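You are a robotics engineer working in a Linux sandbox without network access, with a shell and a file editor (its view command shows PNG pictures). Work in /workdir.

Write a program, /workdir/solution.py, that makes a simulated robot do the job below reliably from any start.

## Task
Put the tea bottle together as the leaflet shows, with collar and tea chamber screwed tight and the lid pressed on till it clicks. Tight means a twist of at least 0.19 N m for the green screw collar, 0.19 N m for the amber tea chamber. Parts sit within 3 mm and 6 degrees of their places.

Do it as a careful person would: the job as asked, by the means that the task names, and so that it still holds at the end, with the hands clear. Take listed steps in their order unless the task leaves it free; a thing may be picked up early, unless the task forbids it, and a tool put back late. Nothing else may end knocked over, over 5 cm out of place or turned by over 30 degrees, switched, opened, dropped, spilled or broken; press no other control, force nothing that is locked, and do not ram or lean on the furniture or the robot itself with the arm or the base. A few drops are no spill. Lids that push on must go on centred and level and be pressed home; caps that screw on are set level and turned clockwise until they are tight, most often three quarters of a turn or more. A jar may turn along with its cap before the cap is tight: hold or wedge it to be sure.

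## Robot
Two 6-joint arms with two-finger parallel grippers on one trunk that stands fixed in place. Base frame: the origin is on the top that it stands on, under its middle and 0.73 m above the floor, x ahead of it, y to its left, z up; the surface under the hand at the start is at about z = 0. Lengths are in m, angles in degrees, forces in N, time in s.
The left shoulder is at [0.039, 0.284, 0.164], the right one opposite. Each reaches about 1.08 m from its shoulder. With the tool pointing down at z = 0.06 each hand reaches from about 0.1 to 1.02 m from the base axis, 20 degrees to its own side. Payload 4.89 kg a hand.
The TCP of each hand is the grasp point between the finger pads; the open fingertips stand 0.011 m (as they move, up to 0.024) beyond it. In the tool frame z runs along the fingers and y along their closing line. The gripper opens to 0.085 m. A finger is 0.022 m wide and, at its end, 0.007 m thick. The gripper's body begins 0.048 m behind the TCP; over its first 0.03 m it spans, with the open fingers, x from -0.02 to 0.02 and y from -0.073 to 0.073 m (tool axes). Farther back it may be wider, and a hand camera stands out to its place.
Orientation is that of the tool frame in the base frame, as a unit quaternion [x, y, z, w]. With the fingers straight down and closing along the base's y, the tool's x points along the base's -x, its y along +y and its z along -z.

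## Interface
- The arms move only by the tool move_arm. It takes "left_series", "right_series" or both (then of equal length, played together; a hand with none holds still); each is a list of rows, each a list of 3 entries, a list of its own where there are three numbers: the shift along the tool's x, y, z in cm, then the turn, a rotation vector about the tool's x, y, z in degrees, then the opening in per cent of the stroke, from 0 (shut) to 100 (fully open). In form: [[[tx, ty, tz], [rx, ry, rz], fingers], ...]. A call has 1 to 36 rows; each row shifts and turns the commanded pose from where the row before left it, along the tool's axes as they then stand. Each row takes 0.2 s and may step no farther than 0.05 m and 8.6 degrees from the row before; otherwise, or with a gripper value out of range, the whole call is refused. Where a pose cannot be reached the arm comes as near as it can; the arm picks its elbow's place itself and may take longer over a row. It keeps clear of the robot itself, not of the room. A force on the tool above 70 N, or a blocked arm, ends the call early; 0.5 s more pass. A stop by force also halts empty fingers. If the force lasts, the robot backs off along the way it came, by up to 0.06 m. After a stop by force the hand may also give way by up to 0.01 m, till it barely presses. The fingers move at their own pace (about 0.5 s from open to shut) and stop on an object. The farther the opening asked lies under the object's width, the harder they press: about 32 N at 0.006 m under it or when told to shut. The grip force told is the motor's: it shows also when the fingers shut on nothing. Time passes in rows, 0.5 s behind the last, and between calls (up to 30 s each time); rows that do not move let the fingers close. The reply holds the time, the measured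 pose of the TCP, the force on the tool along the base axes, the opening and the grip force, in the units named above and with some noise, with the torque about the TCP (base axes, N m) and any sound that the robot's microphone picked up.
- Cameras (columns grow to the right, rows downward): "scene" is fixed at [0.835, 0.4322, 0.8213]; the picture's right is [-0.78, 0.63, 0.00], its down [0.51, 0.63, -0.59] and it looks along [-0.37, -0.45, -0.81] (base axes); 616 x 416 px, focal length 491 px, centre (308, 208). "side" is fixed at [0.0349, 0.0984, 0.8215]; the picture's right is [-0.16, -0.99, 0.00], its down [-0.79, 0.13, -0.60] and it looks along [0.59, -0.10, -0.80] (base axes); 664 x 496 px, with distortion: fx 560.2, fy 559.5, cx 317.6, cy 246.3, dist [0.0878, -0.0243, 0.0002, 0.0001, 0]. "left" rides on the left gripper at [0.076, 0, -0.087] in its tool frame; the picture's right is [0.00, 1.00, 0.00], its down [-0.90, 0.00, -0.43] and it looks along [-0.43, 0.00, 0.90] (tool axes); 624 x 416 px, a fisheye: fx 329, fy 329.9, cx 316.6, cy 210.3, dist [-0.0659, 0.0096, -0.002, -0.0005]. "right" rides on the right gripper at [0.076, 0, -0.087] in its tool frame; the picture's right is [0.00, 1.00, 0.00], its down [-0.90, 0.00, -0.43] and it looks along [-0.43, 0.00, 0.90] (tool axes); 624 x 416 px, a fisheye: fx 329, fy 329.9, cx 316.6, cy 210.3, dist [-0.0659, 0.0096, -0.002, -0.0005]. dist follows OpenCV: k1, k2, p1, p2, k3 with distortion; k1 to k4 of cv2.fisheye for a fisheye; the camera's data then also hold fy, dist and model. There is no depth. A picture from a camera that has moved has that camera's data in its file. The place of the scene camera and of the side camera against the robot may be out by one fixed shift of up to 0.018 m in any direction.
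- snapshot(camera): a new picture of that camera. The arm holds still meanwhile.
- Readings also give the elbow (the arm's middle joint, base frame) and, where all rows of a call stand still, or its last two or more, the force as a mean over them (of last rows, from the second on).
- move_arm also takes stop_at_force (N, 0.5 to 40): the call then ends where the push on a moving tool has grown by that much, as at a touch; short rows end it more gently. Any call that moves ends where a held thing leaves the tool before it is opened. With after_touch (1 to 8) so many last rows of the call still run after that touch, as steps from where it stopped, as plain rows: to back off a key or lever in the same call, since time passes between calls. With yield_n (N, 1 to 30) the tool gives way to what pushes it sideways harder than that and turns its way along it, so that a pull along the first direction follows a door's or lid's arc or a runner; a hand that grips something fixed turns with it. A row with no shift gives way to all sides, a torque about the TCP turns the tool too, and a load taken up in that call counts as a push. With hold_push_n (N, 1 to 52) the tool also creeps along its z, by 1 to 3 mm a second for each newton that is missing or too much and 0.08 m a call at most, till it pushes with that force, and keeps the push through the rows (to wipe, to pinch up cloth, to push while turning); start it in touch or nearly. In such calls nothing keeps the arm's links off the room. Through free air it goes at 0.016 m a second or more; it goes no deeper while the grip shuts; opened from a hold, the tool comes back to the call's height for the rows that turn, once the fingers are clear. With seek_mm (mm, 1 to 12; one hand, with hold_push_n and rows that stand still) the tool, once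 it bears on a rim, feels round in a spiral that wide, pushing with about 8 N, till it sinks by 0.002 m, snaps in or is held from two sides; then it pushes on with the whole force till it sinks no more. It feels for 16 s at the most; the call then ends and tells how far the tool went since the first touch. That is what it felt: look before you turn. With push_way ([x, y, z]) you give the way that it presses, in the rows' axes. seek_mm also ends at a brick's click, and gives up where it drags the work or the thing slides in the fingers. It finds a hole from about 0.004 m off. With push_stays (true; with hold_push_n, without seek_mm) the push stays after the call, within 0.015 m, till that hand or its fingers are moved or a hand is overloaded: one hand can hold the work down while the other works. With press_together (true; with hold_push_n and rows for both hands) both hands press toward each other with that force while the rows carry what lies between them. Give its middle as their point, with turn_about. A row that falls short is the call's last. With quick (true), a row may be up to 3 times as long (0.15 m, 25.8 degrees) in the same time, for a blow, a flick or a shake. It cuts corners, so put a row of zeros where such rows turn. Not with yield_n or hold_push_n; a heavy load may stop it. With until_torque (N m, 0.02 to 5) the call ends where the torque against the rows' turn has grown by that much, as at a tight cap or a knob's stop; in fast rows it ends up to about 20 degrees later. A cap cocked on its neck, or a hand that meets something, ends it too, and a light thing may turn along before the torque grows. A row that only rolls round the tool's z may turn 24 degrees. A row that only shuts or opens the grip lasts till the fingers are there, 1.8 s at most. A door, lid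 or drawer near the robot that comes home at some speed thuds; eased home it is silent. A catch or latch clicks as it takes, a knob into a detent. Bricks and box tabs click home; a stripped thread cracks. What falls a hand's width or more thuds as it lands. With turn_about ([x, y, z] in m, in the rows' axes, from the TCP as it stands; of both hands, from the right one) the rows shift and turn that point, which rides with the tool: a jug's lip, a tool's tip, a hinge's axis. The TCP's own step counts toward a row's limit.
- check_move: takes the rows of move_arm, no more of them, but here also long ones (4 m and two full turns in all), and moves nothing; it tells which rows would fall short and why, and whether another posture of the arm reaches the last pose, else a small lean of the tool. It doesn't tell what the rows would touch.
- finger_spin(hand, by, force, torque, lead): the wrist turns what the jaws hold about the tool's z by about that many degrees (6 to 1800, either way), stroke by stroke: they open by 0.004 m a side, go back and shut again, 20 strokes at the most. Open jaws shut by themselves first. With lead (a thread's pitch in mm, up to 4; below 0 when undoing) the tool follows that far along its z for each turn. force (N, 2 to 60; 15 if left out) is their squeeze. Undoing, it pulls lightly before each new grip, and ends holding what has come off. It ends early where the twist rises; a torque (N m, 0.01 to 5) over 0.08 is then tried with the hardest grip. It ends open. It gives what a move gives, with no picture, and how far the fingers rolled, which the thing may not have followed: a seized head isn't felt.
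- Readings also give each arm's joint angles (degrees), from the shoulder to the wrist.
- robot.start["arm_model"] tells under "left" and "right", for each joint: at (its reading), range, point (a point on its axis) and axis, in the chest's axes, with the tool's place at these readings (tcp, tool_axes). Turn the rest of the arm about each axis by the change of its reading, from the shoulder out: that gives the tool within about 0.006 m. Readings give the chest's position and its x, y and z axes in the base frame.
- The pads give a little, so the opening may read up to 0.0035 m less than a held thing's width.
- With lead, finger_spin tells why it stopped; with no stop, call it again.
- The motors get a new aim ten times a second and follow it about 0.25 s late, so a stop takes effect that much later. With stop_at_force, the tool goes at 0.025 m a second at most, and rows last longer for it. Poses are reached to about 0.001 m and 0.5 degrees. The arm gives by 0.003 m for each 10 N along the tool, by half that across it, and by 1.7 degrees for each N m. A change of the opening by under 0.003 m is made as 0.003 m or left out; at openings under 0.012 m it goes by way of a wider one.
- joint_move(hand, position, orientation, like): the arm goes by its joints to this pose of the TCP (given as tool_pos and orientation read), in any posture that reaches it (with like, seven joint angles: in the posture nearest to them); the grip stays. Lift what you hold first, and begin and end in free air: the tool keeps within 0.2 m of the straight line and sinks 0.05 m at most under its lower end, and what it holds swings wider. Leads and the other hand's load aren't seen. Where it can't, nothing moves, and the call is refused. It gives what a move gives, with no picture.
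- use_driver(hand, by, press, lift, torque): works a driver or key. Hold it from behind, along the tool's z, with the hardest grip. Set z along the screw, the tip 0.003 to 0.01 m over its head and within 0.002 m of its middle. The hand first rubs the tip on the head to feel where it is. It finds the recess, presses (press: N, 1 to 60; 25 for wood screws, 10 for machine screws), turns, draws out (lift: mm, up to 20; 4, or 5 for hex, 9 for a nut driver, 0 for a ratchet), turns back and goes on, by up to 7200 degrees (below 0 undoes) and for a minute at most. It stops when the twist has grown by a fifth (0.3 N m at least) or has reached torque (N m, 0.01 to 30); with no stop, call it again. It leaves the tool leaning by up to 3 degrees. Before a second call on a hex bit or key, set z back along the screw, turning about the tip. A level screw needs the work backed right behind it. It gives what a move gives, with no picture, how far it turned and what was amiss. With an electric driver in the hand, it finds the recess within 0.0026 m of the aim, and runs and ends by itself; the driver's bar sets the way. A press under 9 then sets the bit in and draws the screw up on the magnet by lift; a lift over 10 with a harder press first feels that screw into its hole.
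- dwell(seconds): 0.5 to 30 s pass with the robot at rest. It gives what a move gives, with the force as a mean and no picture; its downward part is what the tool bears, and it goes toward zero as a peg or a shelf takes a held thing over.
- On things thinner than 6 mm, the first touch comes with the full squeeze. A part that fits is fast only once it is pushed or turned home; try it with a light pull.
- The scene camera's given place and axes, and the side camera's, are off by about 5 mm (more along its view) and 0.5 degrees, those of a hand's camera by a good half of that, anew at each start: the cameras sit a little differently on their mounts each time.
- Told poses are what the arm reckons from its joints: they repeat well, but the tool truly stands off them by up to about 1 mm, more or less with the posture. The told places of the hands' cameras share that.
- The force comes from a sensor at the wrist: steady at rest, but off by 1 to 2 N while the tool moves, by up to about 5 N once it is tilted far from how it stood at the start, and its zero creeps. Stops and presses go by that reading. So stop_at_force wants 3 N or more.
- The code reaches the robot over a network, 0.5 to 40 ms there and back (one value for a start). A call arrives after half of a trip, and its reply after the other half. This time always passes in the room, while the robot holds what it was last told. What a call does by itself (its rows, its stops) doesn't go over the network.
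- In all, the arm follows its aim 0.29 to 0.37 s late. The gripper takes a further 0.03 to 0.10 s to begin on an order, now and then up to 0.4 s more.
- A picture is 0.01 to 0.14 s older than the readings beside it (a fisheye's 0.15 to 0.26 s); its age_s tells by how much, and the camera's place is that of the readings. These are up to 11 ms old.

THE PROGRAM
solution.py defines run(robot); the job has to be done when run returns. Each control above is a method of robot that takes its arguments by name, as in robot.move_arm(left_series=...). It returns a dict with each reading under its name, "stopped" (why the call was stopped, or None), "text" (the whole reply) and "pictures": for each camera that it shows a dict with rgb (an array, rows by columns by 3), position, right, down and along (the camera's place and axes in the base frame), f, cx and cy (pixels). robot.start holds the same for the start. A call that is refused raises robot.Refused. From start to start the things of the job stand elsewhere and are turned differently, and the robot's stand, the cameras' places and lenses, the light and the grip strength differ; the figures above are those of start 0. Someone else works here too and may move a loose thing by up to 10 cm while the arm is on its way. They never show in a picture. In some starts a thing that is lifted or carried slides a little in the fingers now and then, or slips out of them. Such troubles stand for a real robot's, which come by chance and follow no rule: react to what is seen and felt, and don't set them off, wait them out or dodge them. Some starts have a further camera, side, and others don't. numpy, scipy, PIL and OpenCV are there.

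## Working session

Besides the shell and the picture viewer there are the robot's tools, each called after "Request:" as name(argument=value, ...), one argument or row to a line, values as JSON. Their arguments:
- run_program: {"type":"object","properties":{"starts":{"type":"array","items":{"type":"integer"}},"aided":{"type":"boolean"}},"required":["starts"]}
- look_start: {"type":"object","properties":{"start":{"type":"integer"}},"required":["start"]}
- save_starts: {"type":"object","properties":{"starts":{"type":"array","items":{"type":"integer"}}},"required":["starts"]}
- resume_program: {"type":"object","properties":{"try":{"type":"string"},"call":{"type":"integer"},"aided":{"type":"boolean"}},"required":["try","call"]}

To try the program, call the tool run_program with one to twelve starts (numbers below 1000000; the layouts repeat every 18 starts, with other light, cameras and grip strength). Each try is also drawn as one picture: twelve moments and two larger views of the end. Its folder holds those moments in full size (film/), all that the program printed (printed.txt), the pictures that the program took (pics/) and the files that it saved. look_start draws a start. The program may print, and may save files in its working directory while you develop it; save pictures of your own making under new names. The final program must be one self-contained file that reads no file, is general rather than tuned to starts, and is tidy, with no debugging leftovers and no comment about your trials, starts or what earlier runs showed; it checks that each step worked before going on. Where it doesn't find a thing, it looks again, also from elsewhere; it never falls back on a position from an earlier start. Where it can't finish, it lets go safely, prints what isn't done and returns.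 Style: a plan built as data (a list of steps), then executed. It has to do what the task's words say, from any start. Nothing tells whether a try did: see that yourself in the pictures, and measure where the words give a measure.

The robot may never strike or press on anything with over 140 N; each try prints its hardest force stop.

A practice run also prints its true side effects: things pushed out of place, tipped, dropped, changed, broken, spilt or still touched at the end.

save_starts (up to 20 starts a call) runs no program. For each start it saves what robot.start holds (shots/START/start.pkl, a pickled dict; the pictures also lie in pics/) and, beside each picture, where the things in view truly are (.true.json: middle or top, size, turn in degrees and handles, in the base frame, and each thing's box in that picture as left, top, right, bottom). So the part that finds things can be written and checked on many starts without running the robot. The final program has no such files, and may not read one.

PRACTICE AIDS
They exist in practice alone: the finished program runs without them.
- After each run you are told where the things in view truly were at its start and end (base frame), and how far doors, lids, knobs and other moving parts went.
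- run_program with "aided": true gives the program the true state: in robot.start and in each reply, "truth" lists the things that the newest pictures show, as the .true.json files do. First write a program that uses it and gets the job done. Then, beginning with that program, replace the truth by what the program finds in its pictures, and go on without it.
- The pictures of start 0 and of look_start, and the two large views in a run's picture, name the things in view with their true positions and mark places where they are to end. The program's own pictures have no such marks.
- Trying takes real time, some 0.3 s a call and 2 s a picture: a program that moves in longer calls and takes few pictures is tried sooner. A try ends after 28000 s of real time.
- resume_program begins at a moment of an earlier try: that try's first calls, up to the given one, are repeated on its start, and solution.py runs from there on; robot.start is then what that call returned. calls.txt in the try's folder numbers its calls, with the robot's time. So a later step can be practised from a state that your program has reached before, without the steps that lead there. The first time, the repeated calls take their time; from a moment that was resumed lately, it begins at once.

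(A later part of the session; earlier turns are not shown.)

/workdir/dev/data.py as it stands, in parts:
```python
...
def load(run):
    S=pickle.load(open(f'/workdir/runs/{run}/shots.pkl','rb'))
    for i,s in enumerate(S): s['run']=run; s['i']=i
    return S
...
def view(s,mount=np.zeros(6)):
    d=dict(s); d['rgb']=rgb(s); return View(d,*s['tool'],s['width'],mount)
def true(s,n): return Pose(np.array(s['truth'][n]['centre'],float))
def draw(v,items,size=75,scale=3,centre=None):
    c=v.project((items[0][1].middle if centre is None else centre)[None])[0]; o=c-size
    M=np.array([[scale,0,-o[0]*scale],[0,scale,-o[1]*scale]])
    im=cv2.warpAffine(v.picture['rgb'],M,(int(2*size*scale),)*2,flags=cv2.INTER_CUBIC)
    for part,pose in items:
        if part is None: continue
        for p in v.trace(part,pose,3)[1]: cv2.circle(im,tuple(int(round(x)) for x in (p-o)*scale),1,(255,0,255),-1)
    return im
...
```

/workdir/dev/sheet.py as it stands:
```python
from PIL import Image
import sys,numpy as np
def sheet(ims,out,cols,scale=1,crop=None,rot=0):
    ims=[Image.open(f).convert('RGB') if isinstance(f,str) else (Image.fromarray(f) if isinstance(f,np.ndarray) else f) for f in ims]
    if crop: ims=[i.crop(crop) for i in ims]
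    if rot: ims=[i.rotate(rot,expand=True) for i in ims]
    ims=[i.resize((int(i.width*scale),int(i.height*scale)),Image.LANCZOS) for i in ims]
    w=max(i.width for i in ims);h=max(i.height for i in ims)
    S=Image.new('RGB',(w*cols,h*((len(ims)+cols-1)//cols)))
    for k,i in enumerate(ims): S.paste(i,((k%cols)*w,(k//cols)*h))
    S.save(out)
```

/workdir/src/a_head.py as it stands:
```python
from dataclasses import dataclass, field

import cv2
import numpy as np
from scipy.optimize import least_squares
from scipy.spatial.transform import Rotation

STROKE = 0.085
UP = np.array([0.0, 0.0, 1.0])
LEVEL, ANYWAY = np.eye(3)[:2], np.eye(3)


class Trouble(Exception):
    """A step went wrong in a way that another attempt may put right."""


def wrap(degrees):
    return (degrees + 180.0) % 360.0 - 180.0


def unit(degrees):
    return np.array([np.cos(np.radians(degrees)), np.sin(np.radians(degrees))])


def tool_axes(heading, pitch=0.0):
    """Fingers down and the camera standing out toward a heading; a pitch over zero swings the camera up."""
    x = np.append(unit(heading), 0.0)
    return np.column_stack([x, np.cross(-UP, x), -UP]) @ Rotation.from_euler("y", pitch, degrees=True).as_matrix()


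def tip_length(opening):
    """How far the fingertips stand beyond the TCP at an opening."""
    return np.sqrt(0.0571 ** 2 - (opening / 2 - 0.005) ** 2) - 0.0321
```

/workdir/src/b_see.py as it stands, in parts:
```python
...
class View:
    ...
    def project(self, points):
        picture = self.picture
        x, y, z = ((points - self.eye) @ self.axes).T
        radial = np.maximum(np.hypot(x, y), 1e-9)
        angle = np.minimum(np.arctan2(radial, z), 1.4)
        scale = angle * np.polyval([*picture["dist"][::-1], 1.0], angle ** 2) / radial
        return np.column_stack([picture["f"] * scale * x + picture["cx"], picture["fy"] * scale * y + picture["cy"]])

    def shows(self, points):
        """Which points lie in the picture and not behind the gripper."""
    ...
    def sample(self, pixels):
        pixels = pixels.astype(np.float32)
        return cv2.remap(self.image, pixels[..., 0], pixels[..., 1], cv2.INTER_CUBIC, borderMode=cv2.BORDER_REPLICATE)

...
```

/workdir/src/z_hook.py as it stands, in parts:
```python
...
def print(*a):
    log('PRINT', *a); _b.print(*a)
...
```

Request:
run_program(
  starts=[0,3],
  aided=true,
)

```text
start 0: the program ran to its end; ended at 122 s after 120 calls; force stops 0; side effects: none; picture: runs/019_start0/film.png
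truly, at the start (base frame, m): tea bottle body middle [0.488, -0.027, 0.063], turned 101.0 degrees; teal grip sleeve middle [0.481, -0.234, 0.034], turned 92.0 degrees; steel strainer basket middle [0.478, -0.158, 0.038], turned 92.0 degrees; orange seal ring middle [0.578, -0.154, 0.021], turned 92.0 degrees; steel sieve disc middle [0.548, 0.235, 0.022], turned 94.0 degrees; green screw collar middle [0.553, 0.159, 0.028], turned 94.0 degrees; amber tea chamber middle [0.453, 0.152, 0.037], turned 94.0 degrees; tea bottle lid middle [0.448, 0.228, 0.015], turned 94.0 degrees; grey tea bottle tray middle [0.529, -0.194, 0.012], turned 92.0 degrees; cream tea bottle tray middle [0.5, 0.194, 0.007], turned 94.0 degrees
truly, at the end (base frame, m): tea bottle body middle [0.488, -0.027, 0.063], turned 101.0 degrees; teal grip sleeve middle [0.481, -0.234, 0.034], turned 92.0 degrees; steel strainer basket middle [0.478, -0.158, 0.038], turned 92.0 degrees; orange seal ring middle [0.578, -0.153, 0.021], turned 89.0 degrees; steel sieve disc middle [0.548, 0.235, 0.022], turned 94.0 degrees; green screw collar middle [0.553, 0.159, 0.028], turned 94.0 degrees; amber tea chamber middle [0.453, 0.152, 0.037], turned 94.0 degrees; tea bottle lid middle [0.448, 0.228, 0.015], turned 94.0 degrees; grey tea bottle tray middle [0.529, -0.194, 0.012], turned 92.0 degrees; cream tea bottle tray middle [0.5, 0.194, 0.007], turned 94.0 degrees; tea bottle leaflet middle [0.201, 0.077, 0.133], turned 92.0 degrees

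start 3: the program ran to its end; ended at 132 s after 128 calls; force stops 0; side effects: none; picture: runs/019_start3/film.png
truly, at the start (base frame, m): tea bottle body middle [0.186, 0.005, 0.063], turned -65.0 degrees; teal grip sleeve middle [0.264, 0.227, 0.034], turned -100.0 degrees; steel strainer basket middle [0.251, 0.152, 0.038], turned -100.0 degrees; orange seal ring middle [0.153, 0.169, 0.021], turned -100.0 degrees; steel sieve disc middle [0.124, -0.231, 0.022], turned -89.0 degrees; green screw collar middle [0.122, -0.155, 0.028], turned -89.0 degrees; amber tea chamber middle [0.222, -0.153, 0.037], turned -89.0 degrees; tea bottle lid middle [0.224, -0.229, 0.015], turned -89.0 degrees; tea bottle leaflet middle [0.526, 0.037, 0.133], turned -101.0 degrees
truly, at the end (base frame, m): tea bottle body middle [0.186, 0.005, 0.063], turned -65.0 degrees; teal grip sleeve middle [0.264, 0.227, 0.034], turned -100.0 degrees; steel strainer basket middle [0.251, 0.152, 0.038], turned -100.0 degrees; orange seal ring middle [0.152, 0.167, 0.021], turned -90.0 degrees; steel sieve disc middle [0.124, -0.231, 0.022], turned -89.0 degrees; green screw collar middle [0.122, -0.155, 0.028], turned -89.0 degrees; amber tea chamber middle [0.222, -0.153, 0.037], turned -89.0 degrees; tea bottle lid middle [0.224, -0.229, 0.015], turned -89.0 degrees; grey tea bottle tray middle [0.208, 0.198, 0.012], turned -100.0 degrees; cream tea bottle tray middle [0.173, -0.192, 0.007], turned -89.0 degrees; tea bottle leaflet middle [0.526, 0.037, 0.133], turned -101.0 degrees; yellow t-shirt middle [0.383, 0.535, 0.011], its own corners (two of the hem, then the upper outer ends) [[0.493, 0.563, 0.013], [0.492, 0.487, 0.008], [0.413, 0.469, 0.009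], [0.413, 0.598, 0.011]], the middle of its top edge [0.495, 0.54, 0.009], 28% lying open
```

```bash
cd /workdir; for r in $(ls -d runs/019*); do echo $r; grep 'SEE\|=====\|mount\|Trace\|Error' $r/log.txt | cut -c1-170; done; cat src/x1.py
```

```text
runs/019_start0
mount [ 0.0006 -0.0018 -0.0032  0.0022  0.0028  0.0011] ring [ 0.5771 -0.1539  0.0213]
===== 0.0412
SEE over tool [-0.1  0.8 40.6] home [ 0.   0.4 -0.6] tilt 1.4 sc 0.64 w 0.052 gf 0.1 true [ 0.578 -0.154  0.021] 0
SEE down tool [ 0.   0.5 15.2] home [ 0.3  0.4 -0.3] tilt 1.3 sc 0.61 w 0.052 gf 0.0 true [ 0.578 -0.154  0.021] 0
SEE grip tool [-0.1  0.4 15.2] home [ 0.1  0.3 -0.2] tilt 1.6 sc 0.59 w 0.0413 gf 0.0 true [ 0.578 -0.154  0.021] 0
SEE lift8 tool [-0.4  0.9 23.9] home [-0.4  1.  -0. ] tilt 1.1 sc 0.65 w 0.0413 gf 0.2 true [ 0.578 -0.153  0.021] 0
===== 0.0406
SEE over tool [-0.   0.6 39.8] home [-0.1  0.7 -0.5] tilt 0.9 sc 0.66 w 0.052 gf 0.1 true [ 0.578 -0.153  0.021] 0
SEE down tool [-0.3  0.4 16.3] home [-0.4  0.8  0.1] tilt 0.8 sc 0.61 w 0.052 gf 0.0 true [ 0.578 -0.153  0.021] 0
SEE grip tool [-0.6  0.6 16.6] home [-0.6  1.   0.4] tilt 0.6 sc 0.61 w 0.0413 gf 0.1 true [ 0.578 -0.153  0.021] 0
SEE lift8 tool [-0.6  0.4 24.6] home [-0.6  1.   0.5] tilt 1.4 sc 0.63 w 0.0413 gf 0.1 true [ 0.578 -0.153  0.021] 0
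===== 0.04
SEE over tool [-0.7  1.4 40.8] home [-0.3  1.   0.1] tilt 0.3 sc 0.69 w 0.052 gf 0.2 true [ 0.578 -0.153  0.021] 0
SEE down tool [-1.   0.7 16.6] home [-0.6  1.   0.4] tilt 0.9 sc 0.61 w 0.052 gf 0.0 true [ 0.578 -0.153  0.021] 0
SEE grip tool [-1.4  0.6 17.2] home [-1.1  0.8  1. ] tilt 1.2 sc 0.62 w 0.0408 gf 1.0 true [ 0.578 -0.153  0.021] 1
SEE lift8 tool [-0.7  0.3 20.9] home [-0.5  0.4 -3.1] tilt 0.5 sc 0.68 w 0.0408 gf 1.4 true [ 0.578 -0.153  0.024] 1
===== 0.0394
SEE over tool [-0.4  0.7 40.7] home [-0.2  1.  -0.1] tilt 0.8 sc 0.70 w 0.0525 gf 0.2 true [ 0.578 -0.153  0.021] 0
SEE down tool [-0.8  0.1 16. ] home [-0.3  0.8  0.2] tilt 1.7 sc 0.59 w 0.0525 gf 0.1 true [ 0.578 -0.153  0.021] 0
SEE grip tool [-1.1  0.3 15.7] home [-0.6  1.  -0.1] tilt 2.3 sc 0.59 w 0.0405 gf 1.4 true [ 0.578 -0.153  0.021] 2
SEE lift8 tool [-1.2  0.4 24.3] home [-0.9  1.1  0.5] tilt 0.7 sc 0.63 w 0.0395 gf 0.1 true [ 0.578 -0.153  0.021] 0
===== 0.0388
SEE over tool [-0.1  1.1 40.9] home [-0.4  1.   0.1] tilt 0.6 sc 0.68 w 0.0525 gf 0.0 true [ 0.578 -0.153  0.021] 0
SEE down tool [-0.4  1.1 16. ] home [-0.5  1.   0. ] tilt 0.9 sc 0.63 w 0.0525 gf 0.0 true [ 0.578 -0.153  0.021] 0
SEE grip tool [-1.7  0.5 15.7] home [-1.7  0.4 -0.2] tilt 1.4 sc 0.66 w 0.0408 gf 6.0 true [ 0.579 -0.154  0.021] 2
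SEE lift8 tool [-1.   0.7 24. ] home [-1.   0.5  0.4] tilt 0.9 sc 0.63 w 0.0385 gf 0.0 true [ 0.578 -0.154  0.021] 0
===== 0.038
SEE over tool [-0.3  0.7 40.5] home [-0.6  0.6 -0.3] tilt 1.3 sc 0.69 w 0.0525 gf 0.1 true [ 0.578 -0.154  0.021] 0
SEE down tool [-0.7  0.2 16. ] home [-0.7  0.6 -0. ] tilt 1.0 sc 0.63 w 0.0525 gf 0.1 true [ 0.578 -0.154  0.021] 0
SEE grip tool [-1.7  0.4 17. ] home [-1.6  0.7  1.1] tilt 2.1 sc 0.64 w 0.0405 gf 8.5 true [ 0.578 -0.153  0.021] 1
SEE lift8 tool [-1.2  1.3 24.5] home [-0.8  1.3  0.8] tilt 1.2 sc 0.59 w 0.0372 gf 0.1 true [ 0.578 -0.153  0.021] 1
runs/019_start3
mount [ 0.0009  0.0018 -0.0005 -0.0015  0.0018  0.0004] ring [0.1523 0.1688 0.0213]
===== 0.0412
SEE over tool [-1.3 -0.  42.3] home [-1.1 -0.4  1.5] tilt 0.8 sc 0.63 w 0.0525 gf 0.0 true [0.153 0.169 0.021] 0
SEE down tool [-0.4  0.  15.8] home [-0.2  0.1  0.4] tilt 1.0 sc 0.59 w 0.0525 gf 0.0 true [0.153 0.169 0.021] 0
SEE grip tool [-0.4  0.1 15.9] home [-0.3  0.1  0.5] tilt 1.0 sc 0.59 w 0.0416 gf 0.4 true [0.153 0.169 0.021] 0
SEE lift8 tool [-0.5 -0.1 16.1] home [-0.4 -0.  -7.8] tilt 0.8 sc 0.71 w 0.0416 gf 0.3 true [0.153 0.169 0.029] 0
SEE lift38 tool [-0.8 -0.  15.7] home [ -0.3   0.2 -37.9] tilt 0.5 sc 0.71 w 0.0416 gf 0.5 true [0.152 0.169 0.059] 0
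SEE wait tool [-0.8 -0.1 15.7] home [ -0.4   0.1 -37.9] tilt 0.4 sc 0.71 w 0.0416 gf 0.1 true [0.152 0.169 0.059] 0
SEE back tool [-0.6  0.  15.7] home [-0.2  0.2 -0.9] tilt 1.0 sc 0.67 w 0.0416 gf 0.8 true [0.152 0.169 0.022] 0
===== 0.0406
SEE over tool [-0.8 -0.3 40.9] home [-0.4 -0.3  0.8] tilt 1.8 sc 0.64 w 0.0525 gf 0.0 true [0.152 0.169 0.021] 0
SEE down tool [-0.1 -0.  16.8] home [-0.2 -0.1  0.5] tilt 1.5 sc 0.59 w 0.0525 gf 0.0 true [0.152 0.169 0.021] 0
SEE grip tool [-0.1 -0.1 16.7] home [-0.1 -0.2  0.4] tilt 2.0 sc 0.61 w 0.0416 gf 2.5 true [0.152 0.168 0.021] 1
SEE lift8 tool [-1.3 -0.1 25.7] home [-1.2 -0.4  1.8] tilt 0.8 sc 0.63 w 0.0403 gf 0.0 true [0.152 0.168 0.021] 0
===== 0.04
SEE over tool [ 0.3 -0.6 41.5] home [-0.5 -0.4  0.7] tilt 1.4 sc 0.69 w 0.0525 gf 0.0 true [0.152 0.168 0.021] 0
SEE down tool [-0.6 -0.9 16.9] home [-0.6 -0.8  1. ] tilt 0.6 sc 0.61 w 0.0525 gf 0.0 true [0.152 0.168 0.021] 0
SEE grip tool [ 0.  -0.3 16.2] home [-0.  -0.1  0.3] tilt 1.1 sc 0.62 w 0.0416 gf 3.8 true [0.153 0.169 0.021] 0
SEE lift8 tool [-0.7 -0.4 25.5] home [-0.8 -0.2  1.3] tilt 0.7 sc 0.60 w 0.0403 gf 0.1 true [0.153 0.169 0.021] 0
===== 0.0394
SEE over tool [-0.8 -0.3 41.8] home [-0.4  0.   0.8] tilt 1.5 sc 0.64 w 0.0525 gf 0.1 true [0.153 0.169 0.021] 0
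SEE down tool [-0.4 -0.3 16.5] home [-0.5 -0.2  0.6] tilt 0.7 sc 0.62 w 0.0521 gf 0.1 true [0.153 0.169 0.021] 0
SEE grip tool [-0.1 -0.1 16. ] home [-0.2 -0.   0.2] tilt 1.1 sc 0.64 w 0.0413 gf 5.2 true [0.153 0.169 0.021] 0
SEE lift8 tool [-0.4 -0.3 21.7] home [-0.7 -0.1 -1.6] tilt 0.1 sc 0.65 w 0.0413 gf 5.6 true [0.153 0.169 0.023] 1
===== 0.0388
SEE over tool [-0.6 -0.1 42. ] home [-0.6  0.1  1.1] tilt 1.8 sc 0.67 w 0.0521 gf 0.1 true [0.153 0.169 0.021] 0
SEE down tool [-0.2  0.2 16.9] home [-0.6 -0.   0.4] tilt 1.3 sc 0.62 w 0.0521 gf 0.1 true [0.153 0.169 0.021] 0
SEE grip tool [-0.4  0.1 17. ] home [-0.7 -0.1  0.6] tilt 1.8 sc 0.64 w 0.0413 gf 5.7 true [0.152 0.168 0.021] 1
SEE lift8 tool [ 0.3 -0.  24.6] home [-0.3 -0.1  0.5] tilt 1.1 sc 0.62 w 0.0389 gf 0.0 true [0.153 0.168 0.021] 0
===== 0.038
SEE over tool [-0.3  0.1 41.7] home [-0.6 -0.2  1. ] tilt 1.5 sc 0.67 w 0.0521 gf 0.2 true [0.153 0.168 0.021] 0
SEE down tool [-0.6 -0.  16.4] home [-0.6 -0.1  0.6] tilt 0.7 sc 0.61 w 0.0521 gf 0.0 true [0.153 0.168 0.021] 0
SEE grip tool [-1.1 -0.3 16.7] home [-1.1 -0.3  1. ] tilt 1.7 sc 0.64 w 0.0413 gf 8.0 true [0.152 0.168 0.021] 1
SEE lift8 tool [-1.2 -1.3 25.1] home [-1.3 -1.3  1.1] tilt 5.1 sc 0.67 w 0.038 gf 0.7 true [0.152 0.167 0.021] 6


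HEIGHT = dict(body=.125, sleeve=.055, basket=.063, ring=.0035, collar=.042, disc=.031, chamber=.060, lid=.016)
RADIUS = dict(body=.028, sleeve=.028, basket=.0205, ring=.021, collar=.026, disc=.0185, chamber=.026, lid=.027)
def clearance(xy, z, heading, w, obstacles):
    e = tip_length(w); R = pointing_down(heading)[:2, :2]; worst = 0.02
    for x0, x1, y, low in ((-.011, .011, w / 2 + .008, e), (-.014, .014, w / 2 + .022, e - .03), (-.02, .02, .073, -.02), (-.062, .1, .045, -.05)):
        for p, r, top in obstacles:
            if z - low < top + 0.005:
                u, v = R.T @ (p - xy)
                worst = min(worst, np.hypot(max(x0 - u, u - x1, 0), max(abs(v) - y, 0)) - r)
    return worst
def run(robot):
    H = {s: Hand(robot, s) for s in ('left', 'right')}
    def snap(h, tag): robot.tag = tag; robot.snapshot(camera=h.side)
    def T(n): return np.array(robot.T(n)['centre'])
    def tr(*ns):
        for n in ns: t = robot.T(n); log('     =', n, t['centre'], 'tilt', t['tilt'], 'yaw', t['yaw'])
    for h in H.values():
        snap(h, 'start')
        h.rise(0.34)
        p = np.array([0.35, 0.25 * h.sign, 0.34]); h.move(p, 180 - 90 * h.sign); snap(h, 'over')
    def creep(h, xy, zs, pace=0.04, **k):
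        if k: h.sink(zs[-1], k['stop_at_force'])
        else: h.move([*xy, zs[-1]]); h.settle(xy)
        log('     err', np.round((h.pos[:2] - xy) * 1000, 1))
    top = 0.125; done = ['body']
    for name, tipz, w0, w1, wd, touch, seat in (('sleeve', .041, .020, 0, .0047, None, .010), ('basket', .054, .050, .028, .034, .075, .075), ('ring', -.004, .052, .040, .041, .1265, .1265),
                              ('collar', .010, .064, .040, .052, .121, .113), ('disc', .017, .030, 0, .012, .141, .141), ('chamber', .031, .064, .040, .052, .149, .141), ('lid', .005, .064, .044, .054, .195, .193)):
        log('=====', name)
        h = H['left' if T(name)[1] > T('body')[1] else 'right']; o = H['right' if h.side == 'left' else 'left']
        if abs(o.pos[1]) < 0.3:
            o.rise(max(o.pos[2], 0.3)); p = np.array([0.3, 0.36 * o.sign, 0.33]); o.move(p, o.neutral(p))
        if name in ('sleeve', 'collar'):
            c = T(name)[:2] + [0.0, 0]
            b = T('body')[:2]
            h.move([*(b * .4 + c * .6), h.pos[2]], h.neutral(b))
            for d, z in ((0, .30), (-100, .22), (100, .22), (0, .22)):
                h.move([*(b * .4 + c * .6), z], h.neutral(b) + d); snap(h, 'calib')
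        for attempt in range(3):
            c = T(name); bottom = 0.019 if name == 'ring' else 0.007; z = bottom + tipz + tip_length(wd)
            obstacles = [(T(n)[:2], RADIUS[n], T(n)[2] + HEIGHT[n] / 2) for n in HEIGHT if n != name]
            def spot(hd, c): return c[:2] + (pointing_down(hd)[:2, 1] * 0.0265 if name == 'sleeve' else 0)
            n0 = h.neutral(c)
            for hd in sorted(n0 + np.arange(-135, 136, 15), key=lambda a: -clearance(spot(a, c), z, a, w0, obstacles) + 2e-5 * abs(a - n0)):
                if h.reaches([[*spot(hd, c), .22], [*spot(hd, c), z]], hd): break
                log('unreachable', hd)
            log('heading', round(hd), 'neutral', round(n0), 'clear', clearance(spot(hd, c), z, hd, w0, obstacles))
            h.opening = w0
            h.move([*spot(hd, c), max(top + 0.06, min(h.pos[2], .25))], hd)
            h.move([*spot(hd, c), bottom + HEIGHT[name] + 0.05], hd); snap(h, 'pick ' + name)
            if np.linalg.norm(T(name) - c) > 0.004:
                h.rise(top + 0.06); continue
            c = T(name); xy = spot(hd, c)
            h.settle(xy); creep(h, xy, [z], stop_at_force=5); snap(h, 'down ' + name)
            if h.stopped or np.linalg.norm(T(name) - c) > 0.003:
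                h.rise(top + 0.06); continue
            break
        if name == 'ring':
            for w in np.arange(.0415, .038, -.0004):
                h.grip(w)
                if h.squeeze > 0.45: break
                h.grip(w + 0.004)
        else: h.grip(w1)
        pace = 0.02 if name == 'ring' else 0.04
        hang = h.pos[2] - bottom
        h.rise(h.pos[2] + 0.03); snap(h, 'lifted ' + name); tr(name)
        if T(name)[2] < bottom + HEIGHT[name] / 2 + 0.015:
            log('NOT LIFTED'); h.grip(w0); h.rise(top + 0.06); snap(h, 'miss ' + name); continue
        zt = top + max(hang, 0.024) + 0.025
        h.rise(zt, pace)
        b = T('body')[:2]; hd = h.neutral(b)
        def over(b): return b + (pointing_down(hd)[:2, 1] * 0.0255 if name == 'sleeve' else 0)
        h.move([*(over(b) - 0.045 * unit(hd)), zt], hd, pace=pace); snap(h, 'place ' + name); tr(name, 'body')
        if T(name)[2] < 0.1:
            log('LOST'); h.grip(0.06); continue
        b = T('body')[:2]; xy = over(b); hang = h.pos[2] - (T(name)[2] - HEIGHT[name] / 2)
        h.move([*xy, zt], hd, pace=pace)
        creep(h, xy, [top + hang + 0.012, top + hang + 0.004]); snap(h, 'above ' + name); tr(name, 'body')
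        if name == 'sleeve':
            creep(h, xy, [0.153], stop_at_force=5); h.grip(0.016)
        elif name == 'ring':
            creep(h, xy, [0.127 + tip_length(.041)], stop_at_force=3); snap(h, 'set ring'); tr('ring'); h.grip(0.05)
        elif name in ('basket', 'disc'):
            creep(h, xy, [touch + hang - 0.004], stop_at_force=4); log('bottom', h.pos[2] - hang); h.grip(w0)
        elif name == 'lid':
            creep(h, xy, [touch + hang - 0.004], stop_at_force=4); log('bottom', h.pos[2] - hang); h.push(12); tr('lid'); h.grip(w0)
            h.rise(0.255); h.grip(0); snap(h, 'set lid'); b = T('lid')[:2]
            h.settle(b); creep(h, b, [0.243, 0.228], stop_at_force=4)
            for f in (20, 30, 40, 50):
                h.push(f); tr('lid')
                if 'heard' in h.text: break
        else:
            creep(h, xy, [touch + hang - 0.004], stop_at_force=4); log('bottom', h.pos[2] - hang)
            total = 0; n0 = h.neutral(b); zs = h.pos[2]
            for stroke in range(5):
                h0 = h.heading
                h.roll(h.heading - (n0 - 155), step=12, hold_push_n=14, until_torque=0.1); total += h0 - h.heading; tr(name, 'body'); log('total', total)
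                hit = h.stopped; p = h.pos.copy(); h.grip(0.062); h.move(p + [0, 0, 0.012])
                if hit: break
                h.roll(h.heading - (n0 + 155)); h.move([*T(name)[:2], zs - total / 360 * .004]); h.grip(0.04)
            # tighten from the neck
            t = T(name)[2] + HEIGHT[name] / 2; neck, ledge = (0.046, 0.014) if name == 'collar' else (0.048, 0.008)
            h.roll(h.heading - (n0 + 60))
            h.move([*T(name)[:2], t - ledge + 0.002 + tip_length(neck)]); h.move([*T(name)[:2], t - ledge + 0.002 + tip_length(neck)]); h.grip(0.03); snap(h, 'neck ' + name)
            h.push(36, rows=10); tr(name, 'collar', 'body')
            h.roll(60, step=2, hold_push_n=36, until_torque=0.4); tr(name, 'collar', 'body')
            h.grip(0.062)
        top = max(top, seat + HEIGHT[name])
        h.rise(h.pos[2] + 0.03); h.opening = 0.06; h.rise(top + 0.06); snap(h, 'done ' + name); tr(name, 'body')
```

```bash
cd /workdir && cat dev/data.py; sed -n '/===== 0.0394/,/===== 0.0388/p' runs/019_start3/log.txt | cut -c1-170; sed -n '/===== 0.038$/,$p' runs/019_start3/log.txt | cut -c1-170
```

```text
import os; os.environ["OMP_NUM_THREADS"]="1"; os.environ["OPENBLAS_NUM_THREADS"]="1"
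import sys,pickle,glob,os,numpy as np,cv2
sys.path.insert(0,'/workdir/dev')
from sheet import sheet
np.set_printoptions(precision=2,suppress=True,linewidth=200)
exec(open('/workdir/src/a_head.py').read()+open('/workdir/src/b_see.py').read())
P={p.name:p for p in PARTS}
XY=np.eye(3)[:2]; XYZ=np.eye(3)
def load(run):
    S=pickle.load(open(f'/workdir/runs/{run}/shots.pkl','rb'))
    for i,s in enumerate(S): s['run']=run; s['i']=i
    return S
def rgb(s): return cv2.imdecode(s['png'],1)
def view(s,mount=np.zeros(6)):
    d=dict(s); d['rgb']=rgb(s); return View(d,*s['tool'],s['width'],mount)
def true(s,n): return Pose(np.array(s['truth'][n]['centre'],float))
def draw(v,items,size=75,scale=3,centre=None):
    c=v.project((items[0][1].middle if centre is None else centre)[None])[0]; o=c-size
    M=np.array([[scale,0,-o[0]*scale],[0,scale,-o[1]*scale]])
    im=cv2.warpAffine(v.picture['rgb'],M,(int(2*size*scale),)*2,flags=cv2.INTER_CUBIC)
    for part,pose in items:
        if part is None: continue
        for p in v.trace(part,pose,3)[1]: cv2.circle(im,tuple(int(round(x)) for x in (p-o)*scale),1,(255,0,255),-1)
    return im
RUNS=['016_start3']+['018_start%d'%k for k in range(100,108)]
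ZMID=dict(body=62.5,sleeve=34.65,basket=38.6,ring=21.3,collar=28,disc=22.25,chamber=36.9,lid=14.95)
MOUNTS=pickle.load(open("mounts.pkl","rb"))
def unmoved(S,s,n):
    t0=next(x['truth'][n] for x in S if n in x['truth'])
    return n in s['truth'] and s['truth'][n]['centre']==t0['centre'] and s['truth'][n]['tilt']==0
def gather(S,hand):
    sight=[];poses={}
    for s in S:
        if s['cam']!=hand or not (s['tag']=='calib' or s['tag'].startswith('pick') or s['tag']=='place sleeve'): continue
        v=view(s); v.s=s
        for n,part in P.items():
            if not unmoved(S,s,n): continue
            if n=='body' and not unmoved(S,s,'sleeve') and s['tag']!='place sleeve': continue
            p=true(s,n); p.middle[2]=ZMID[n]/1000
            if np.linalg.norm(p.middle-v.eye)>0.42 or v.trace(part,p)[3]<0.8: continue
            poses.setdefault(part,p); sight.append((v,part))
    return sight,poses
===== 0.0394
#78 t87 L n1 | 152.3 169.2 62.5 h141 l0.2 F[-0.3,0.1,-0.6] T0.00 c52.0 w52.5 g0.0 
#80 snap left [21] over
SEE over tool [-0.8 -0.3 41.8] home [-0.4  0.   0.8] tilt 1.5 sc 0.64 w 0.0525 gf 0.1 true [0.153 0.169 0.021] 0
#81 t89 L n1 | 152.2 168.3 37.0 h141 l0.1 F[-0.1,-0.3,0.1] T0.01 c52.0 w52.1 g0.0 
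#82 t90 L n3 | 152.4 168.3 36.8 h141 l0.1 F[-0.3,0.2,-0.2] T0.01 c52.0 w52.1 g0.1 
#83 t91 L n3 | 152.4 169.2 37.0 h141 l0.1 F[-0.6,0.2,0.2] T0.01 c52.0 w52.1 g0.0 
#84 t92 L n3 | 152.4 168.9 37.1 h141 l0.1 F[-0.4,-0.4,-0.2] T0.00 c52.0 w52.1 g0.0 
#86 snap left [22] down
SEE down tool [-0.4 -0.3 16.5] home [-0.5 -0.2  0.6] tilt 0.7 sc 0.62 w 0.0521 gf 0.1 true [0.153 0.169 0.021] 0
#87 t95 L n3 | 152.4 168.8 37.1 h141 l0.1 F[-0.4,-0.3,-0.3] T0.01 c39.4 w41.3 g5.1 
#89 snap left [23] grip
SEE grip tool [-0.1 -0.1 16. ] home [-0.2 -0.   0.2] tilt 1.1 sc 0.64 w 0.0413 gf 5.2 true [0.153 0.169 0.021] 0
#90 t97 L n4 | 152.6 168.8 44.5 h141 l0.2 F[-0.1,-0.2,-0.4] T-0.02 c39.4 w39.6 g0.9 r4: the held thing left the tool
     ~ ring [0.153,0.169,0.023] tilt 1 yaw -92.0
#92 snap left [24] lift8
SEE lift8 tool [-0.4 -0.3 21.7] home [-0.7 -0.1 -1.6] tilt 0.1 sc 0.65 w 0.0413 gf 5.6 true [0.153 0.169 0.023] 1
#93 t100 L n3 | 152.6 168.8 44.6 h141 l0.1 F[-0.3,0.0,-0.6] T-0.01 c52.0 w52.1 g0.1 
     ~ ring [0.153,0.169,0.021] tilt 0 yaw -92.0
===== 0.0388
===== 0.038
#113 t119 L n1 | 152.3 168.4 62.2 h141 l0.2 F[0.0,0.0,-0.6] T0.00 c52.0 w52.1 g0.0 
#115 snap left [29] over
SEE over tool [-0.3  0.1 41.7] home [-0.6 -0.2  1. ] tilt 1.5 sc 0.67 w 0.0521 gf 0.2 true [0.153 0.168 0.021] 0
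#116 t121 L n1 | 151.9 169.5 36.8 h141 l0.1 F[0.1,-0.3,0.0] T0.02 c52.0 w52.1 g0.1 
#117 t122 L n3 | 152.9 169.0 37.3 h141 l0.1 F[0.1,-0.5,-0.2] T0.01 c52.0 w52.1 g0.1 
#118 t123 L n3 | 151.8 168.9 37.2 h141 l0.1 F[-0.4,-0.2,0.4] T0.01 c52.0 w52.1 g0.0 
#119 t125 L n3 | 152.1 168.9 37.0 h141 l0.1 F[-0.3,0.2,0.1] T0.01 c52.0 w52.1 g0.1 
#121 snap left [30] down
SEE down tool [-0.6 -0.  16.4] home [-0.6 -0.1  0.6] tilt 0.7 sc 0.61 w 0.0521 gf 0.0 true [0.153 0.168 0.021] 0
#122 t127 L n3 | 152.2 168.8 37.1 h141 l0.2 F[-0.3,0.1,0.1] T0.01 c38.0 w41.3 g8.8 
#124 snap left [31] grip
SEE grip tool [-1.1 -0.3 16.7] home [-1.1 -0.3  1. ] tilt 1.7 sc 0.64 w 0.0413 gf 8.0 true [0.152 0.168 0.021] 1
#125 t130 L n4 | 152.2 168.8 45.2 h141 l0.2 F[0.3,0.4,-0.5] T-0.01 c38.0 w38.0 g0.5 r4: the held thing left the tool
     ~ ring [0.152,0.168,0.022] tilt 4 yaw -91.0
     ~ ring [0.152,0.167,0.021] tilt 6 yaw -90.0
#127 snap left [32] lift8
SEE lift8 tool [-1.2 -1.3 25.1] home [-1.3 -1.3  1.1] tilt 5.1 sc 0.67 w 0.038 gf 0.7 true [0.152 0.167 0.021] 6
#128 t132 L n3 | 152.3 168.8 45.3 h141 l0.1 F[0.0,0.1,-0.8] T0.01 c52.0 w52.1 g0.0 
cpu 2
```

```bash
cd /workdir/dev && cat sheet.py; cat > t1.py <<'E'
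from data import *
S=load('019_start3')
ims=[]
for i in (22,23,24,30,31,32):
    s=S[i]; v=view(s); p=true(s,'ring')
    ims.append(draw(v,[(None,p)],size=75,scale=3.4))
sheet(ims,3)
E
python3 t1.py; ls -la ../v/a.png
```

```text
from PIL import Image
import sys,numpy as np
def sheet(ims,out,cols,scale=1,crop=None,rot=0):
    ims=[Image.open(f).convert('RGB') if isinstance(f,str) else (Image.fromarray(f) if isinstance(f,np.ndarray) else f) for f in ims]
    if crop: ims=[i.crop(crop) for i in ims]
    if rot: ims=[i.rotate(rot,expand=True) for i in ims]
    ims=[i.resize((int(i.width*scale),int(i.height*scale)),Image.LANCZOS) for i in ims]
    w=max(i.width for i in ims);h=max(i.height for i in ims)
    S=Image.new('RGB',(w*cols,h*((len(ims)+cols-1)//cols)))
    for k,i in enumerate(ims): S.paste(i,((k%cols)*w,(k//cols)*h))
    S.save(out)
-rw-r--r-- 1 agent agent 299556 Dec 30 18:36 ../v/a.pngTraceback (most recent call last):
  File "/workdir/dev/t1.py", line 7, in <module>
    sheet(ims,3)
    ~~~~~^^^^^^^
TypeError: sheet() missing 1 required positional argument: 'cols'
```

```bash
cd /workdir/dev && sed -i "s#sheet(ims,3)#sheet(ims,'../v/a.png',3)#" t1.py && python3 t1.py
```

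```text
(no output)
```

View /workdir/v/a.png

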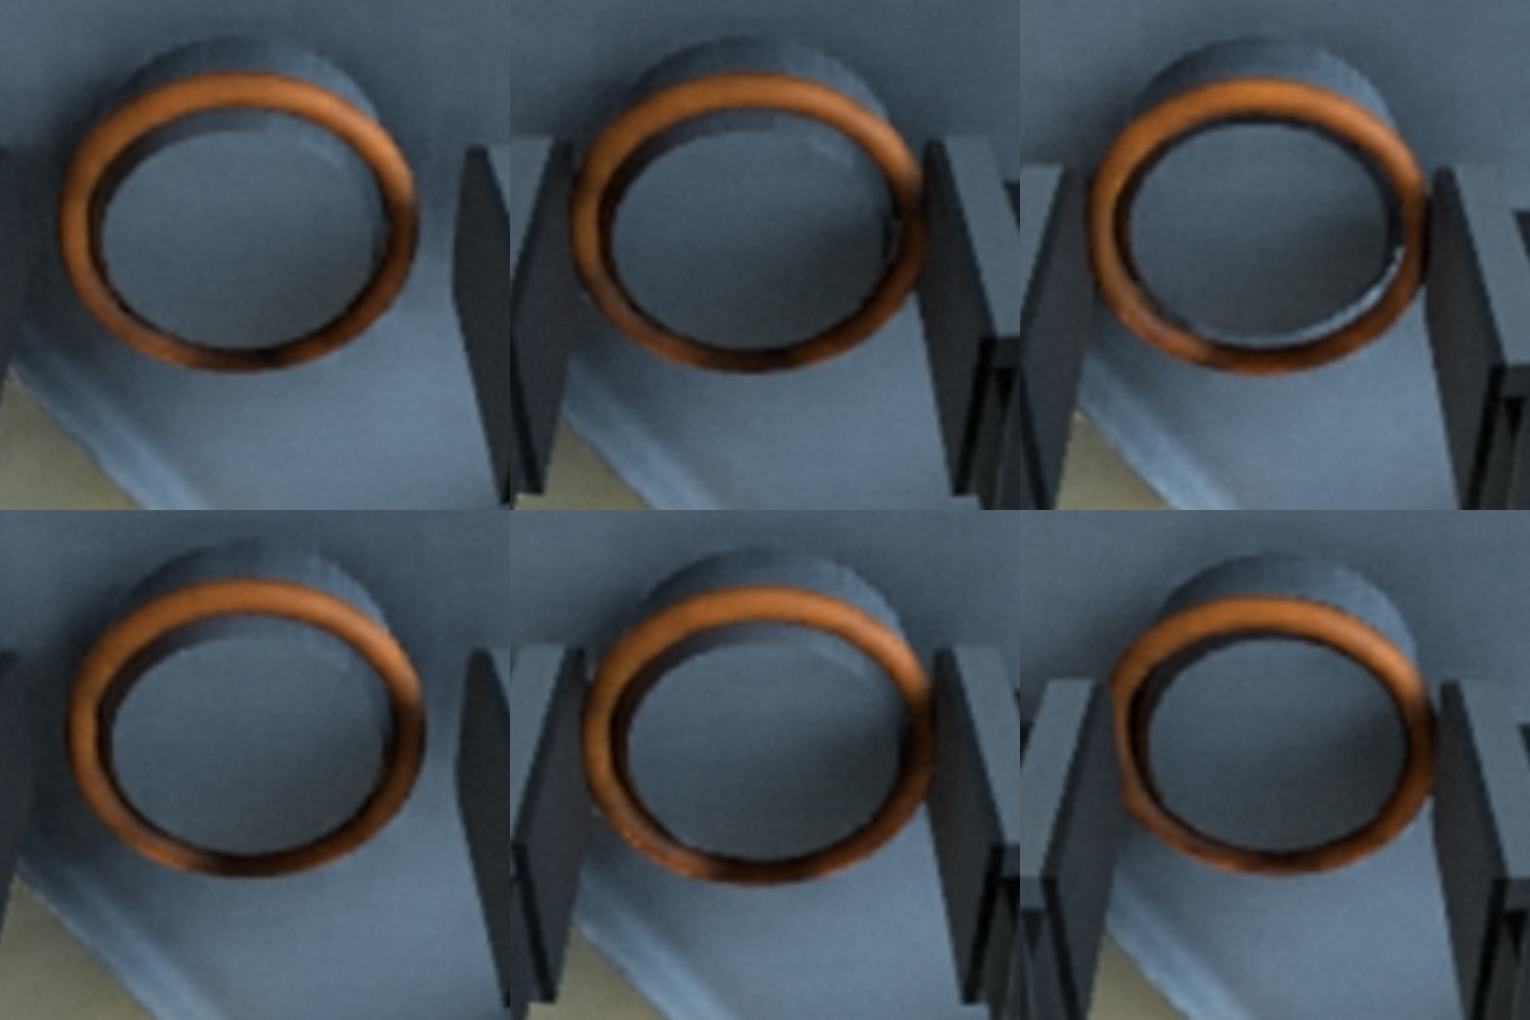

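```bash
cd /workdir/dev && cat > t2.py <<'E'
from data import *
for run,mount,c in (('019_start3',[0.0009,0.0018,-0.0005,-0.0015,0.0018,0.0004],[0.1523,0.1688]),('019_start0',[0.0006,-0.0018,-0.0032,0.0022,0.0028,0.0011],[0.5771,-0.1539])):
  S=load(run); ims=[]
  for i,s in enumerate(S[:9]):
    if i<3: continue
    v=view(s,np.array(mount))
    a0=np.arctan2(*(v.eye[:2]-c)[::-1]); a=a0+np.linspace(-0.9,0.9,40)
    rs=np.arange(12,26,0.25)
    pts=np.stack([c[0]+rs[:,None]*np.cos(a)/1000,c[1]+rs[:,None]*np.sin(a)/1000,0*rs[:,None]*a+0.007],-1)
    col=v.sample(v.project(pts.reshape(-1,3)).reshape(len(rs),len(a),2))
    d=np.linalg.norm(np.diff(col.mean(1),axis=0),axis=1)
    print(run,i,s['tag'],np.round(s['tool'][0][2],3),[(rs[k]+.125,round(float(d[k])*1000)) for k in range(1,len(d)-1) if d[k]>d[k-1] and d[k]>d[k+1] and d[k]>0.002])
S=load('018_start100')
ims=[]
for s in S:
    if s['tag'] in('calib','pick sleeve','pick basket','down sleeve','down basket') and 'ring' in s['seen']:
        v=view(s); p=true(s,'ring')
        if v.shows(p.middle[None])[0]: ims.append(draw(v,[(None,p)],size=45,scale=4))
sheet(ims[:8],'../v/a.png',4)
E
python3 t2.py
```

```text
019_start3 3  0.115 [(np.float64(13.625), 35), (np.float64(16.875), 36), (np.float64(22.125), 5), (np.float64(23.375), 4), (np.float64(25.125), 2)]
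019_start3 4  0.114 [(np.float64(12.875), 59), (np.float64(15.625), 37), (np.float64(17.375), 27), (np.float64(18.375), 27), (np.float64(20.375), 7), (np.float64(20.875), 7), (np.float64(21.875), 8), (np.float64(22.625), 8), (np.float64(24.375), 8), (np.float64(25.125), 8)]
019_start3 5  0.116 [(np.float64(13.375), 40), (np.float64(17.125), 35), (np.float64(19.875), 4), (np.float64(21.875), 4), (np.float64(22.625), 4), (np.float64(23.375), 4), (np.float64(25.125), 3)]
019_start3 6 over 0.062 [(np.float64(15.125), 33), (np.float64(15.625), 31), (np.float64(18.625), 11), (np.float64(21.625), 5), (np.float64(22.125), 5), (np.float64(22.625), 4), (np.float64(23.375), 4), (np.float64(24.375), 4)]
019_start3 7 down 0.037 [(np.float64(14.125), 32), (np.float64(18.375), 10), (np.float64(21.125), 6), (np.float64(23.375), 4), (np.float64(23.875), 4), (np.float64(25.125), 3)]
019_start3 8 grip 0.037 [(np.float64(14.125), 30), (np.float64(18.125), 11), (np.float64(19.875), 4), (np.float64(21.625), 5), (np.float64(23.625), 4), (np.float64(24.625), 4)]
019_start0 3  0.115 [(np.float64(13.125), 71), (np.float64(15.375), 46), (np.float64(17.125), 28), (np.float64(17.625), 27), (np.float64(20.625), 7), (np.float64(21.375), 7), (np.float64(22.375), 8), (np.float64(22.875), 8), (np.float64(23.875), 7), (np.float64(24.875), 7), (np.float64(25.375), 7)]
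019_start0 4  0.114 [(np.float64(13.375), 37), (np.float64(13.875), 37), (np.float64(16.875), 36), (np.float64(20.125), 3), (np.float64(22.875), 4), (np.float64(24.625), 3)]
019_start0 5  0.114 [(np.float64(13.375), 40), (np.float64(16.625), 35), (np.float64(17.125), 34), (np.float64(22.125), 5), (np.float64(23.625), 4), (np.float64(24.375), 3), (np.float64(25.125), 3)]
019_start0 6 over 0.062 [(np.float64(14.625), 37), (np.float64(18.375), 25), (np.float64(21.375), 6), (np.float64(23.875), 4), (np.float64(24.375), 4)]
019_start0 7 down 0.037 [(np.float64(13.625), 33), (np.float64(17.375), 7), (np.float64(18.625), 23), (np.float64(21.125), 7), (np.float64(22.625), 5), (np.float64(24.375), 4)]
019_start0 8 grip 0.037 [(np.float64(13.375), 32), (np.float64(17.375), 6), (np.float64(18.375), 22), (np.float64(21.125), 7), (np.float64(22.125), 5), (np.float64(24.625), 4)]
```

View /workdir/v/a.png

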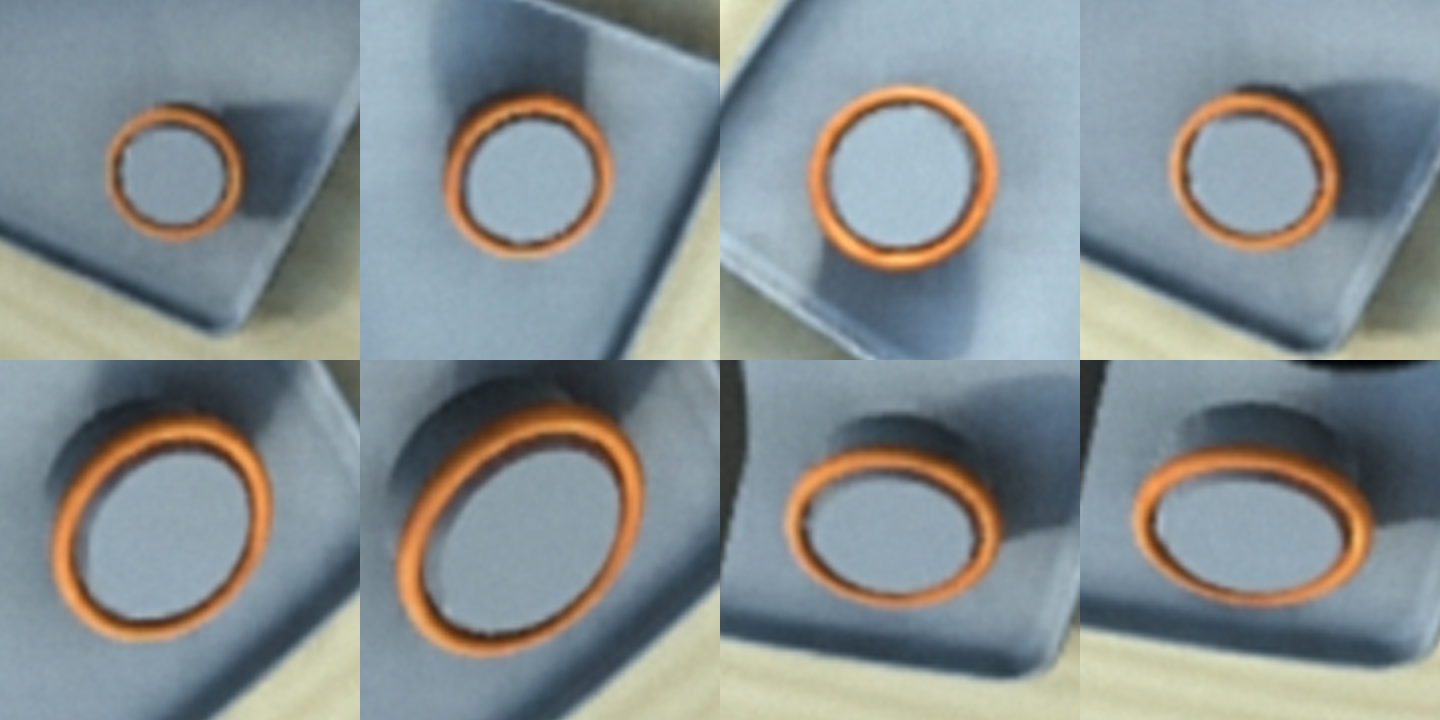

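```bash
cd /workdir && for r in 004_start0 005_start0 006_start0 007_start0 008_start0 009_start6 010_start6 011_start6 012_start6 013_start6 014_start6 015_start3 017_start0; do echo $r $(ls runs/$r | tr '\n' ' ') $(cat runs/$r/printed.txt | wc -c) $(grep -c ring runs/$r/printed.txt); done; cat src/x2.py
```

```text
004_start0 calls.txt film film.png pics printed.txt shots.pkl solution.py 5153 0
005_start0 calls.txt film film.png pics printed.txt shots.pkl solution.py 6823 4
006_start0 calls.txt film film.png pics printed.txt shots.pkl solution.py 3514 0
007_start0 calls.txt film film.png pics printed.txt shots.pkl solution.py 4296 5
008_start0 calls.txt film film.png log.txt pics printed.txt shots.pkl solution.py 0 0
009_start6 calls.txt film film.png log.txt pics printed.txt shots.pkl solution.py 0 0
010_start6 calls.txt film film.png log.txt pics printed.txt shots.pkl solution.py 0 0
011_start6 calls.txt film film.png log.txt pics printed.txt shots.pkl solution.py 0 0
012_start6 calls.txt film film.png log.txt pics printed.txt shots.pkl solution.py 0 0
013_start6 calls.txt film film.png log.txt pics printed.txt shots.pkl solution.py 0 0
014_start6 calls.txt film film.png log.txt pics printed.txt shots.pkl solution.py 0 0
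015_start3 calls.txt film film.png log.txt pics printed.txt shots.pkl solution.py 305 0
017_start0 calls.txt film film.png log.txt pics printed.txt shots.pkl solution.py 0 0


def run(robot):
    h = Hand(robot, 'left')
    h.move([0.5, 0.1, 0.3], 150); h.move([0.5, 0.1, 0.28], 150)
    cmd = h.pos.copy(); R = pointing_down(150)
    out = []
    def step(d, n=1, tail=0, **k):
        d = np.array(d) / 1000; cmd[:] += d
        h.play([h.row(R.T @ d / n)] * n + [h.row()] * tail, **k)
        log('E', np.round(d * 1000, 2), n, tail, k or '', '->', np.round((h.pos - cmd) * 1000, 1))
    for k in range(3): step([0, 0, -10])
    step([0, 0, 0]); step([0, 0, 0], tail=8)
    for k in range(3): step([0, 0, -10], n=5)
    for k in range(3): step([0, 0, -10], n=5, tail=4)
    for k in range(2): step([0, 0, -10], n=1, stop_at_force=5)
    for k in range(2): step([0, 0, -10], n=10, stop_at_force=5)
    step([0, 0, 100], n=4)
    for k in range(6): step([0, 0.3, 0])
    for k in range(6): step([0, -0.3, 0])
    for k in range(6): step([0.3, 0, 0])
    for k in range(6): step([-0.3, 0, 0])
    for k in range(3): step([0, 1, 0]); step([0, -1, 0])
    for k in range(2): step([0, 3, 0], n=3); step([0, -3, 0], n=3)
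    for k in range(2): step([3, 0, 0], n=3); step([-3, 0, 0], n=3)
    rep = robot.check_move(left_series=[h.row((0, 0, 0.1)), h.row((0, 0, 0.1)), h.row((0.9, 0, 0.))])
    log({k: v for k, v in rep.items()})
    rep = robot.check_move(left_series=[h.row((0, 0, 0.1))])
    log({k: v for k, v in rep.items()})
```

```bash
cd /workdir && grep -A14 'ring' runs/005_start0/printed.txt | cut -c1-190 | tail -45; echo; for r in 009 010 011 012; do echo == $r; grep -n -i 'ring' runs/${r}_start6/log.txt | head -8 | cut -c1-120; done
```

```text
   TRUTH orange seal ring [0.578, -0.157, 0.02] yaw 97.0 tilt 18 [0.012, 0.029] 
t57.5 right go [ 0.578 -0.154  0.2  ] | p [0.5779, -0.1538, 0.2004] z [-0.002  0.    -1.   ] F [0.3, 0.0, -0.1] T [0.01, 0.04, -0.02] w 0.0372 gf 0.1 
t59.0 right go [ 0.488 -0.027  0.175] | p [0.4875, -0.0268, 0.1747] z [ 0.    -0.004 -1.   ] F [-0.4, -0.3, -0.5] T [0.05, -0.06, -0.01] w 0.0372 gf 0.0 
   TRUTH orange seal ring [0.578, -0.157, 0.02] yaw 97.0 tilt 18 [0.012, 0.029] 
t61.0 right go [ 0.488 -0.027  0.14 ] | p [0.4885, -0.0273, 0.1497] z [-0.002  0.    -1.   ] F [-0.7, -0.5, 2.3] T [0.03, -0.02, 0.0] w 0.0372 gf 0.0 stopped in row 7 (right hand): TOUCH
   TRUTH tea bottle body [0.488, -0.027, 0.063] yaw 102.0 tilt 0 [0.0, 0.125] 
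   TRUTH orange seal ring [0.578, -0.157, 0.02] yaw 97.0 tilt 18 [0.012, 0.029] 
t62.7 right grip 65.88235294117646  | p [0.4885, -0.0273, 0.1496] z [-0.002  0.    -1.   ] F [-0.1, 0.2, 0.7] T [-0.01, 0.0, 0.0] w 0.056 gf 0.1 
t63.8 right go [ 0.488 -0.027  0.19 ] | p [0.4876, -0.0269, 0.1902] z [ 0.004  0.008 -1.   ] F [-0.3, -0.1, -0.2] T [0.0, -0.03, -0.02] w 0.056 gf 0.0 
   TRUTH tea bottle body [0.488, -0.027, 0.063] yaw 102.0 tilt 0 [0.0, 0.125] 
   TRUTH steel strainer basket [0.488, -0.027, 0.107] yaw -178.0 tilt 0 [0.075, 0.138] 
   TRUTH orange seal ring [0.578, -0.157, 0.02] yaw 97.0 tilt 18 [0.012, 0.029] 

== 009
7:   TRUTH orange seal ring [0.572,-0.163,0.021] yaw 77.0 tilt 2 [0.018,0.024] 
10:   TRUTH orange seal ring [0.571,-0.163,0.023] yaw 77.0 tilt 2 [0.021,0.026] 
13:   TRUTH orange seal ring [0.571,-0.163,0.023] yaw 77.0 tilt 3 [0.02,0.026] 
16:   TRUTH orange seal ring [0.571,-0.163,0.024] yaw 77.0 tilt 2 [0.021,0.027] 
19:   TRUTH orange seal ring [0.571,-0.163,0.021] yaw 77.0 tilt 0 [0.019,0.023] 
== 010
8:   TRUTH orange seal ring [0.571,-0.163,0.021] yaw 78.0 tilt 0 [0.019,0.023] 
10:   TRUTH orange seal ring [0.571,-0.163,0.021] yaw 78.0 tilt 0 [0.019,0.023] 
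12:   TRUTH orange seal ring [0.571,-0.163,0.021] yaw 78.0 tilt 0 [0.019,0.023] 
17:   TRUTH orange seal ring [0.571,-0.163,0.021] yaw 76.0 tilt 0 [0.019,0.023] 
19:   TRUTH orange seal ring [0.571,-0.163,0.034] yaw 75.0 tilt 0 [0.032,0.036] 
21:   TRUTH orange seal ring [0.571,-0.163,0.034] yaw 75.0 tilt 0 [0.032,0.036] 
24:   TRUTH orange seal ring [0.572,-0.163,0.021] yaw 76.0 tilt 0 [0.019,0.023] 
29:   TRUTH orange seal ring [0.571,-0.163,0.021] yaw 75.0 tilt 0 [0.019,0.023] 
== 011
== 012
```

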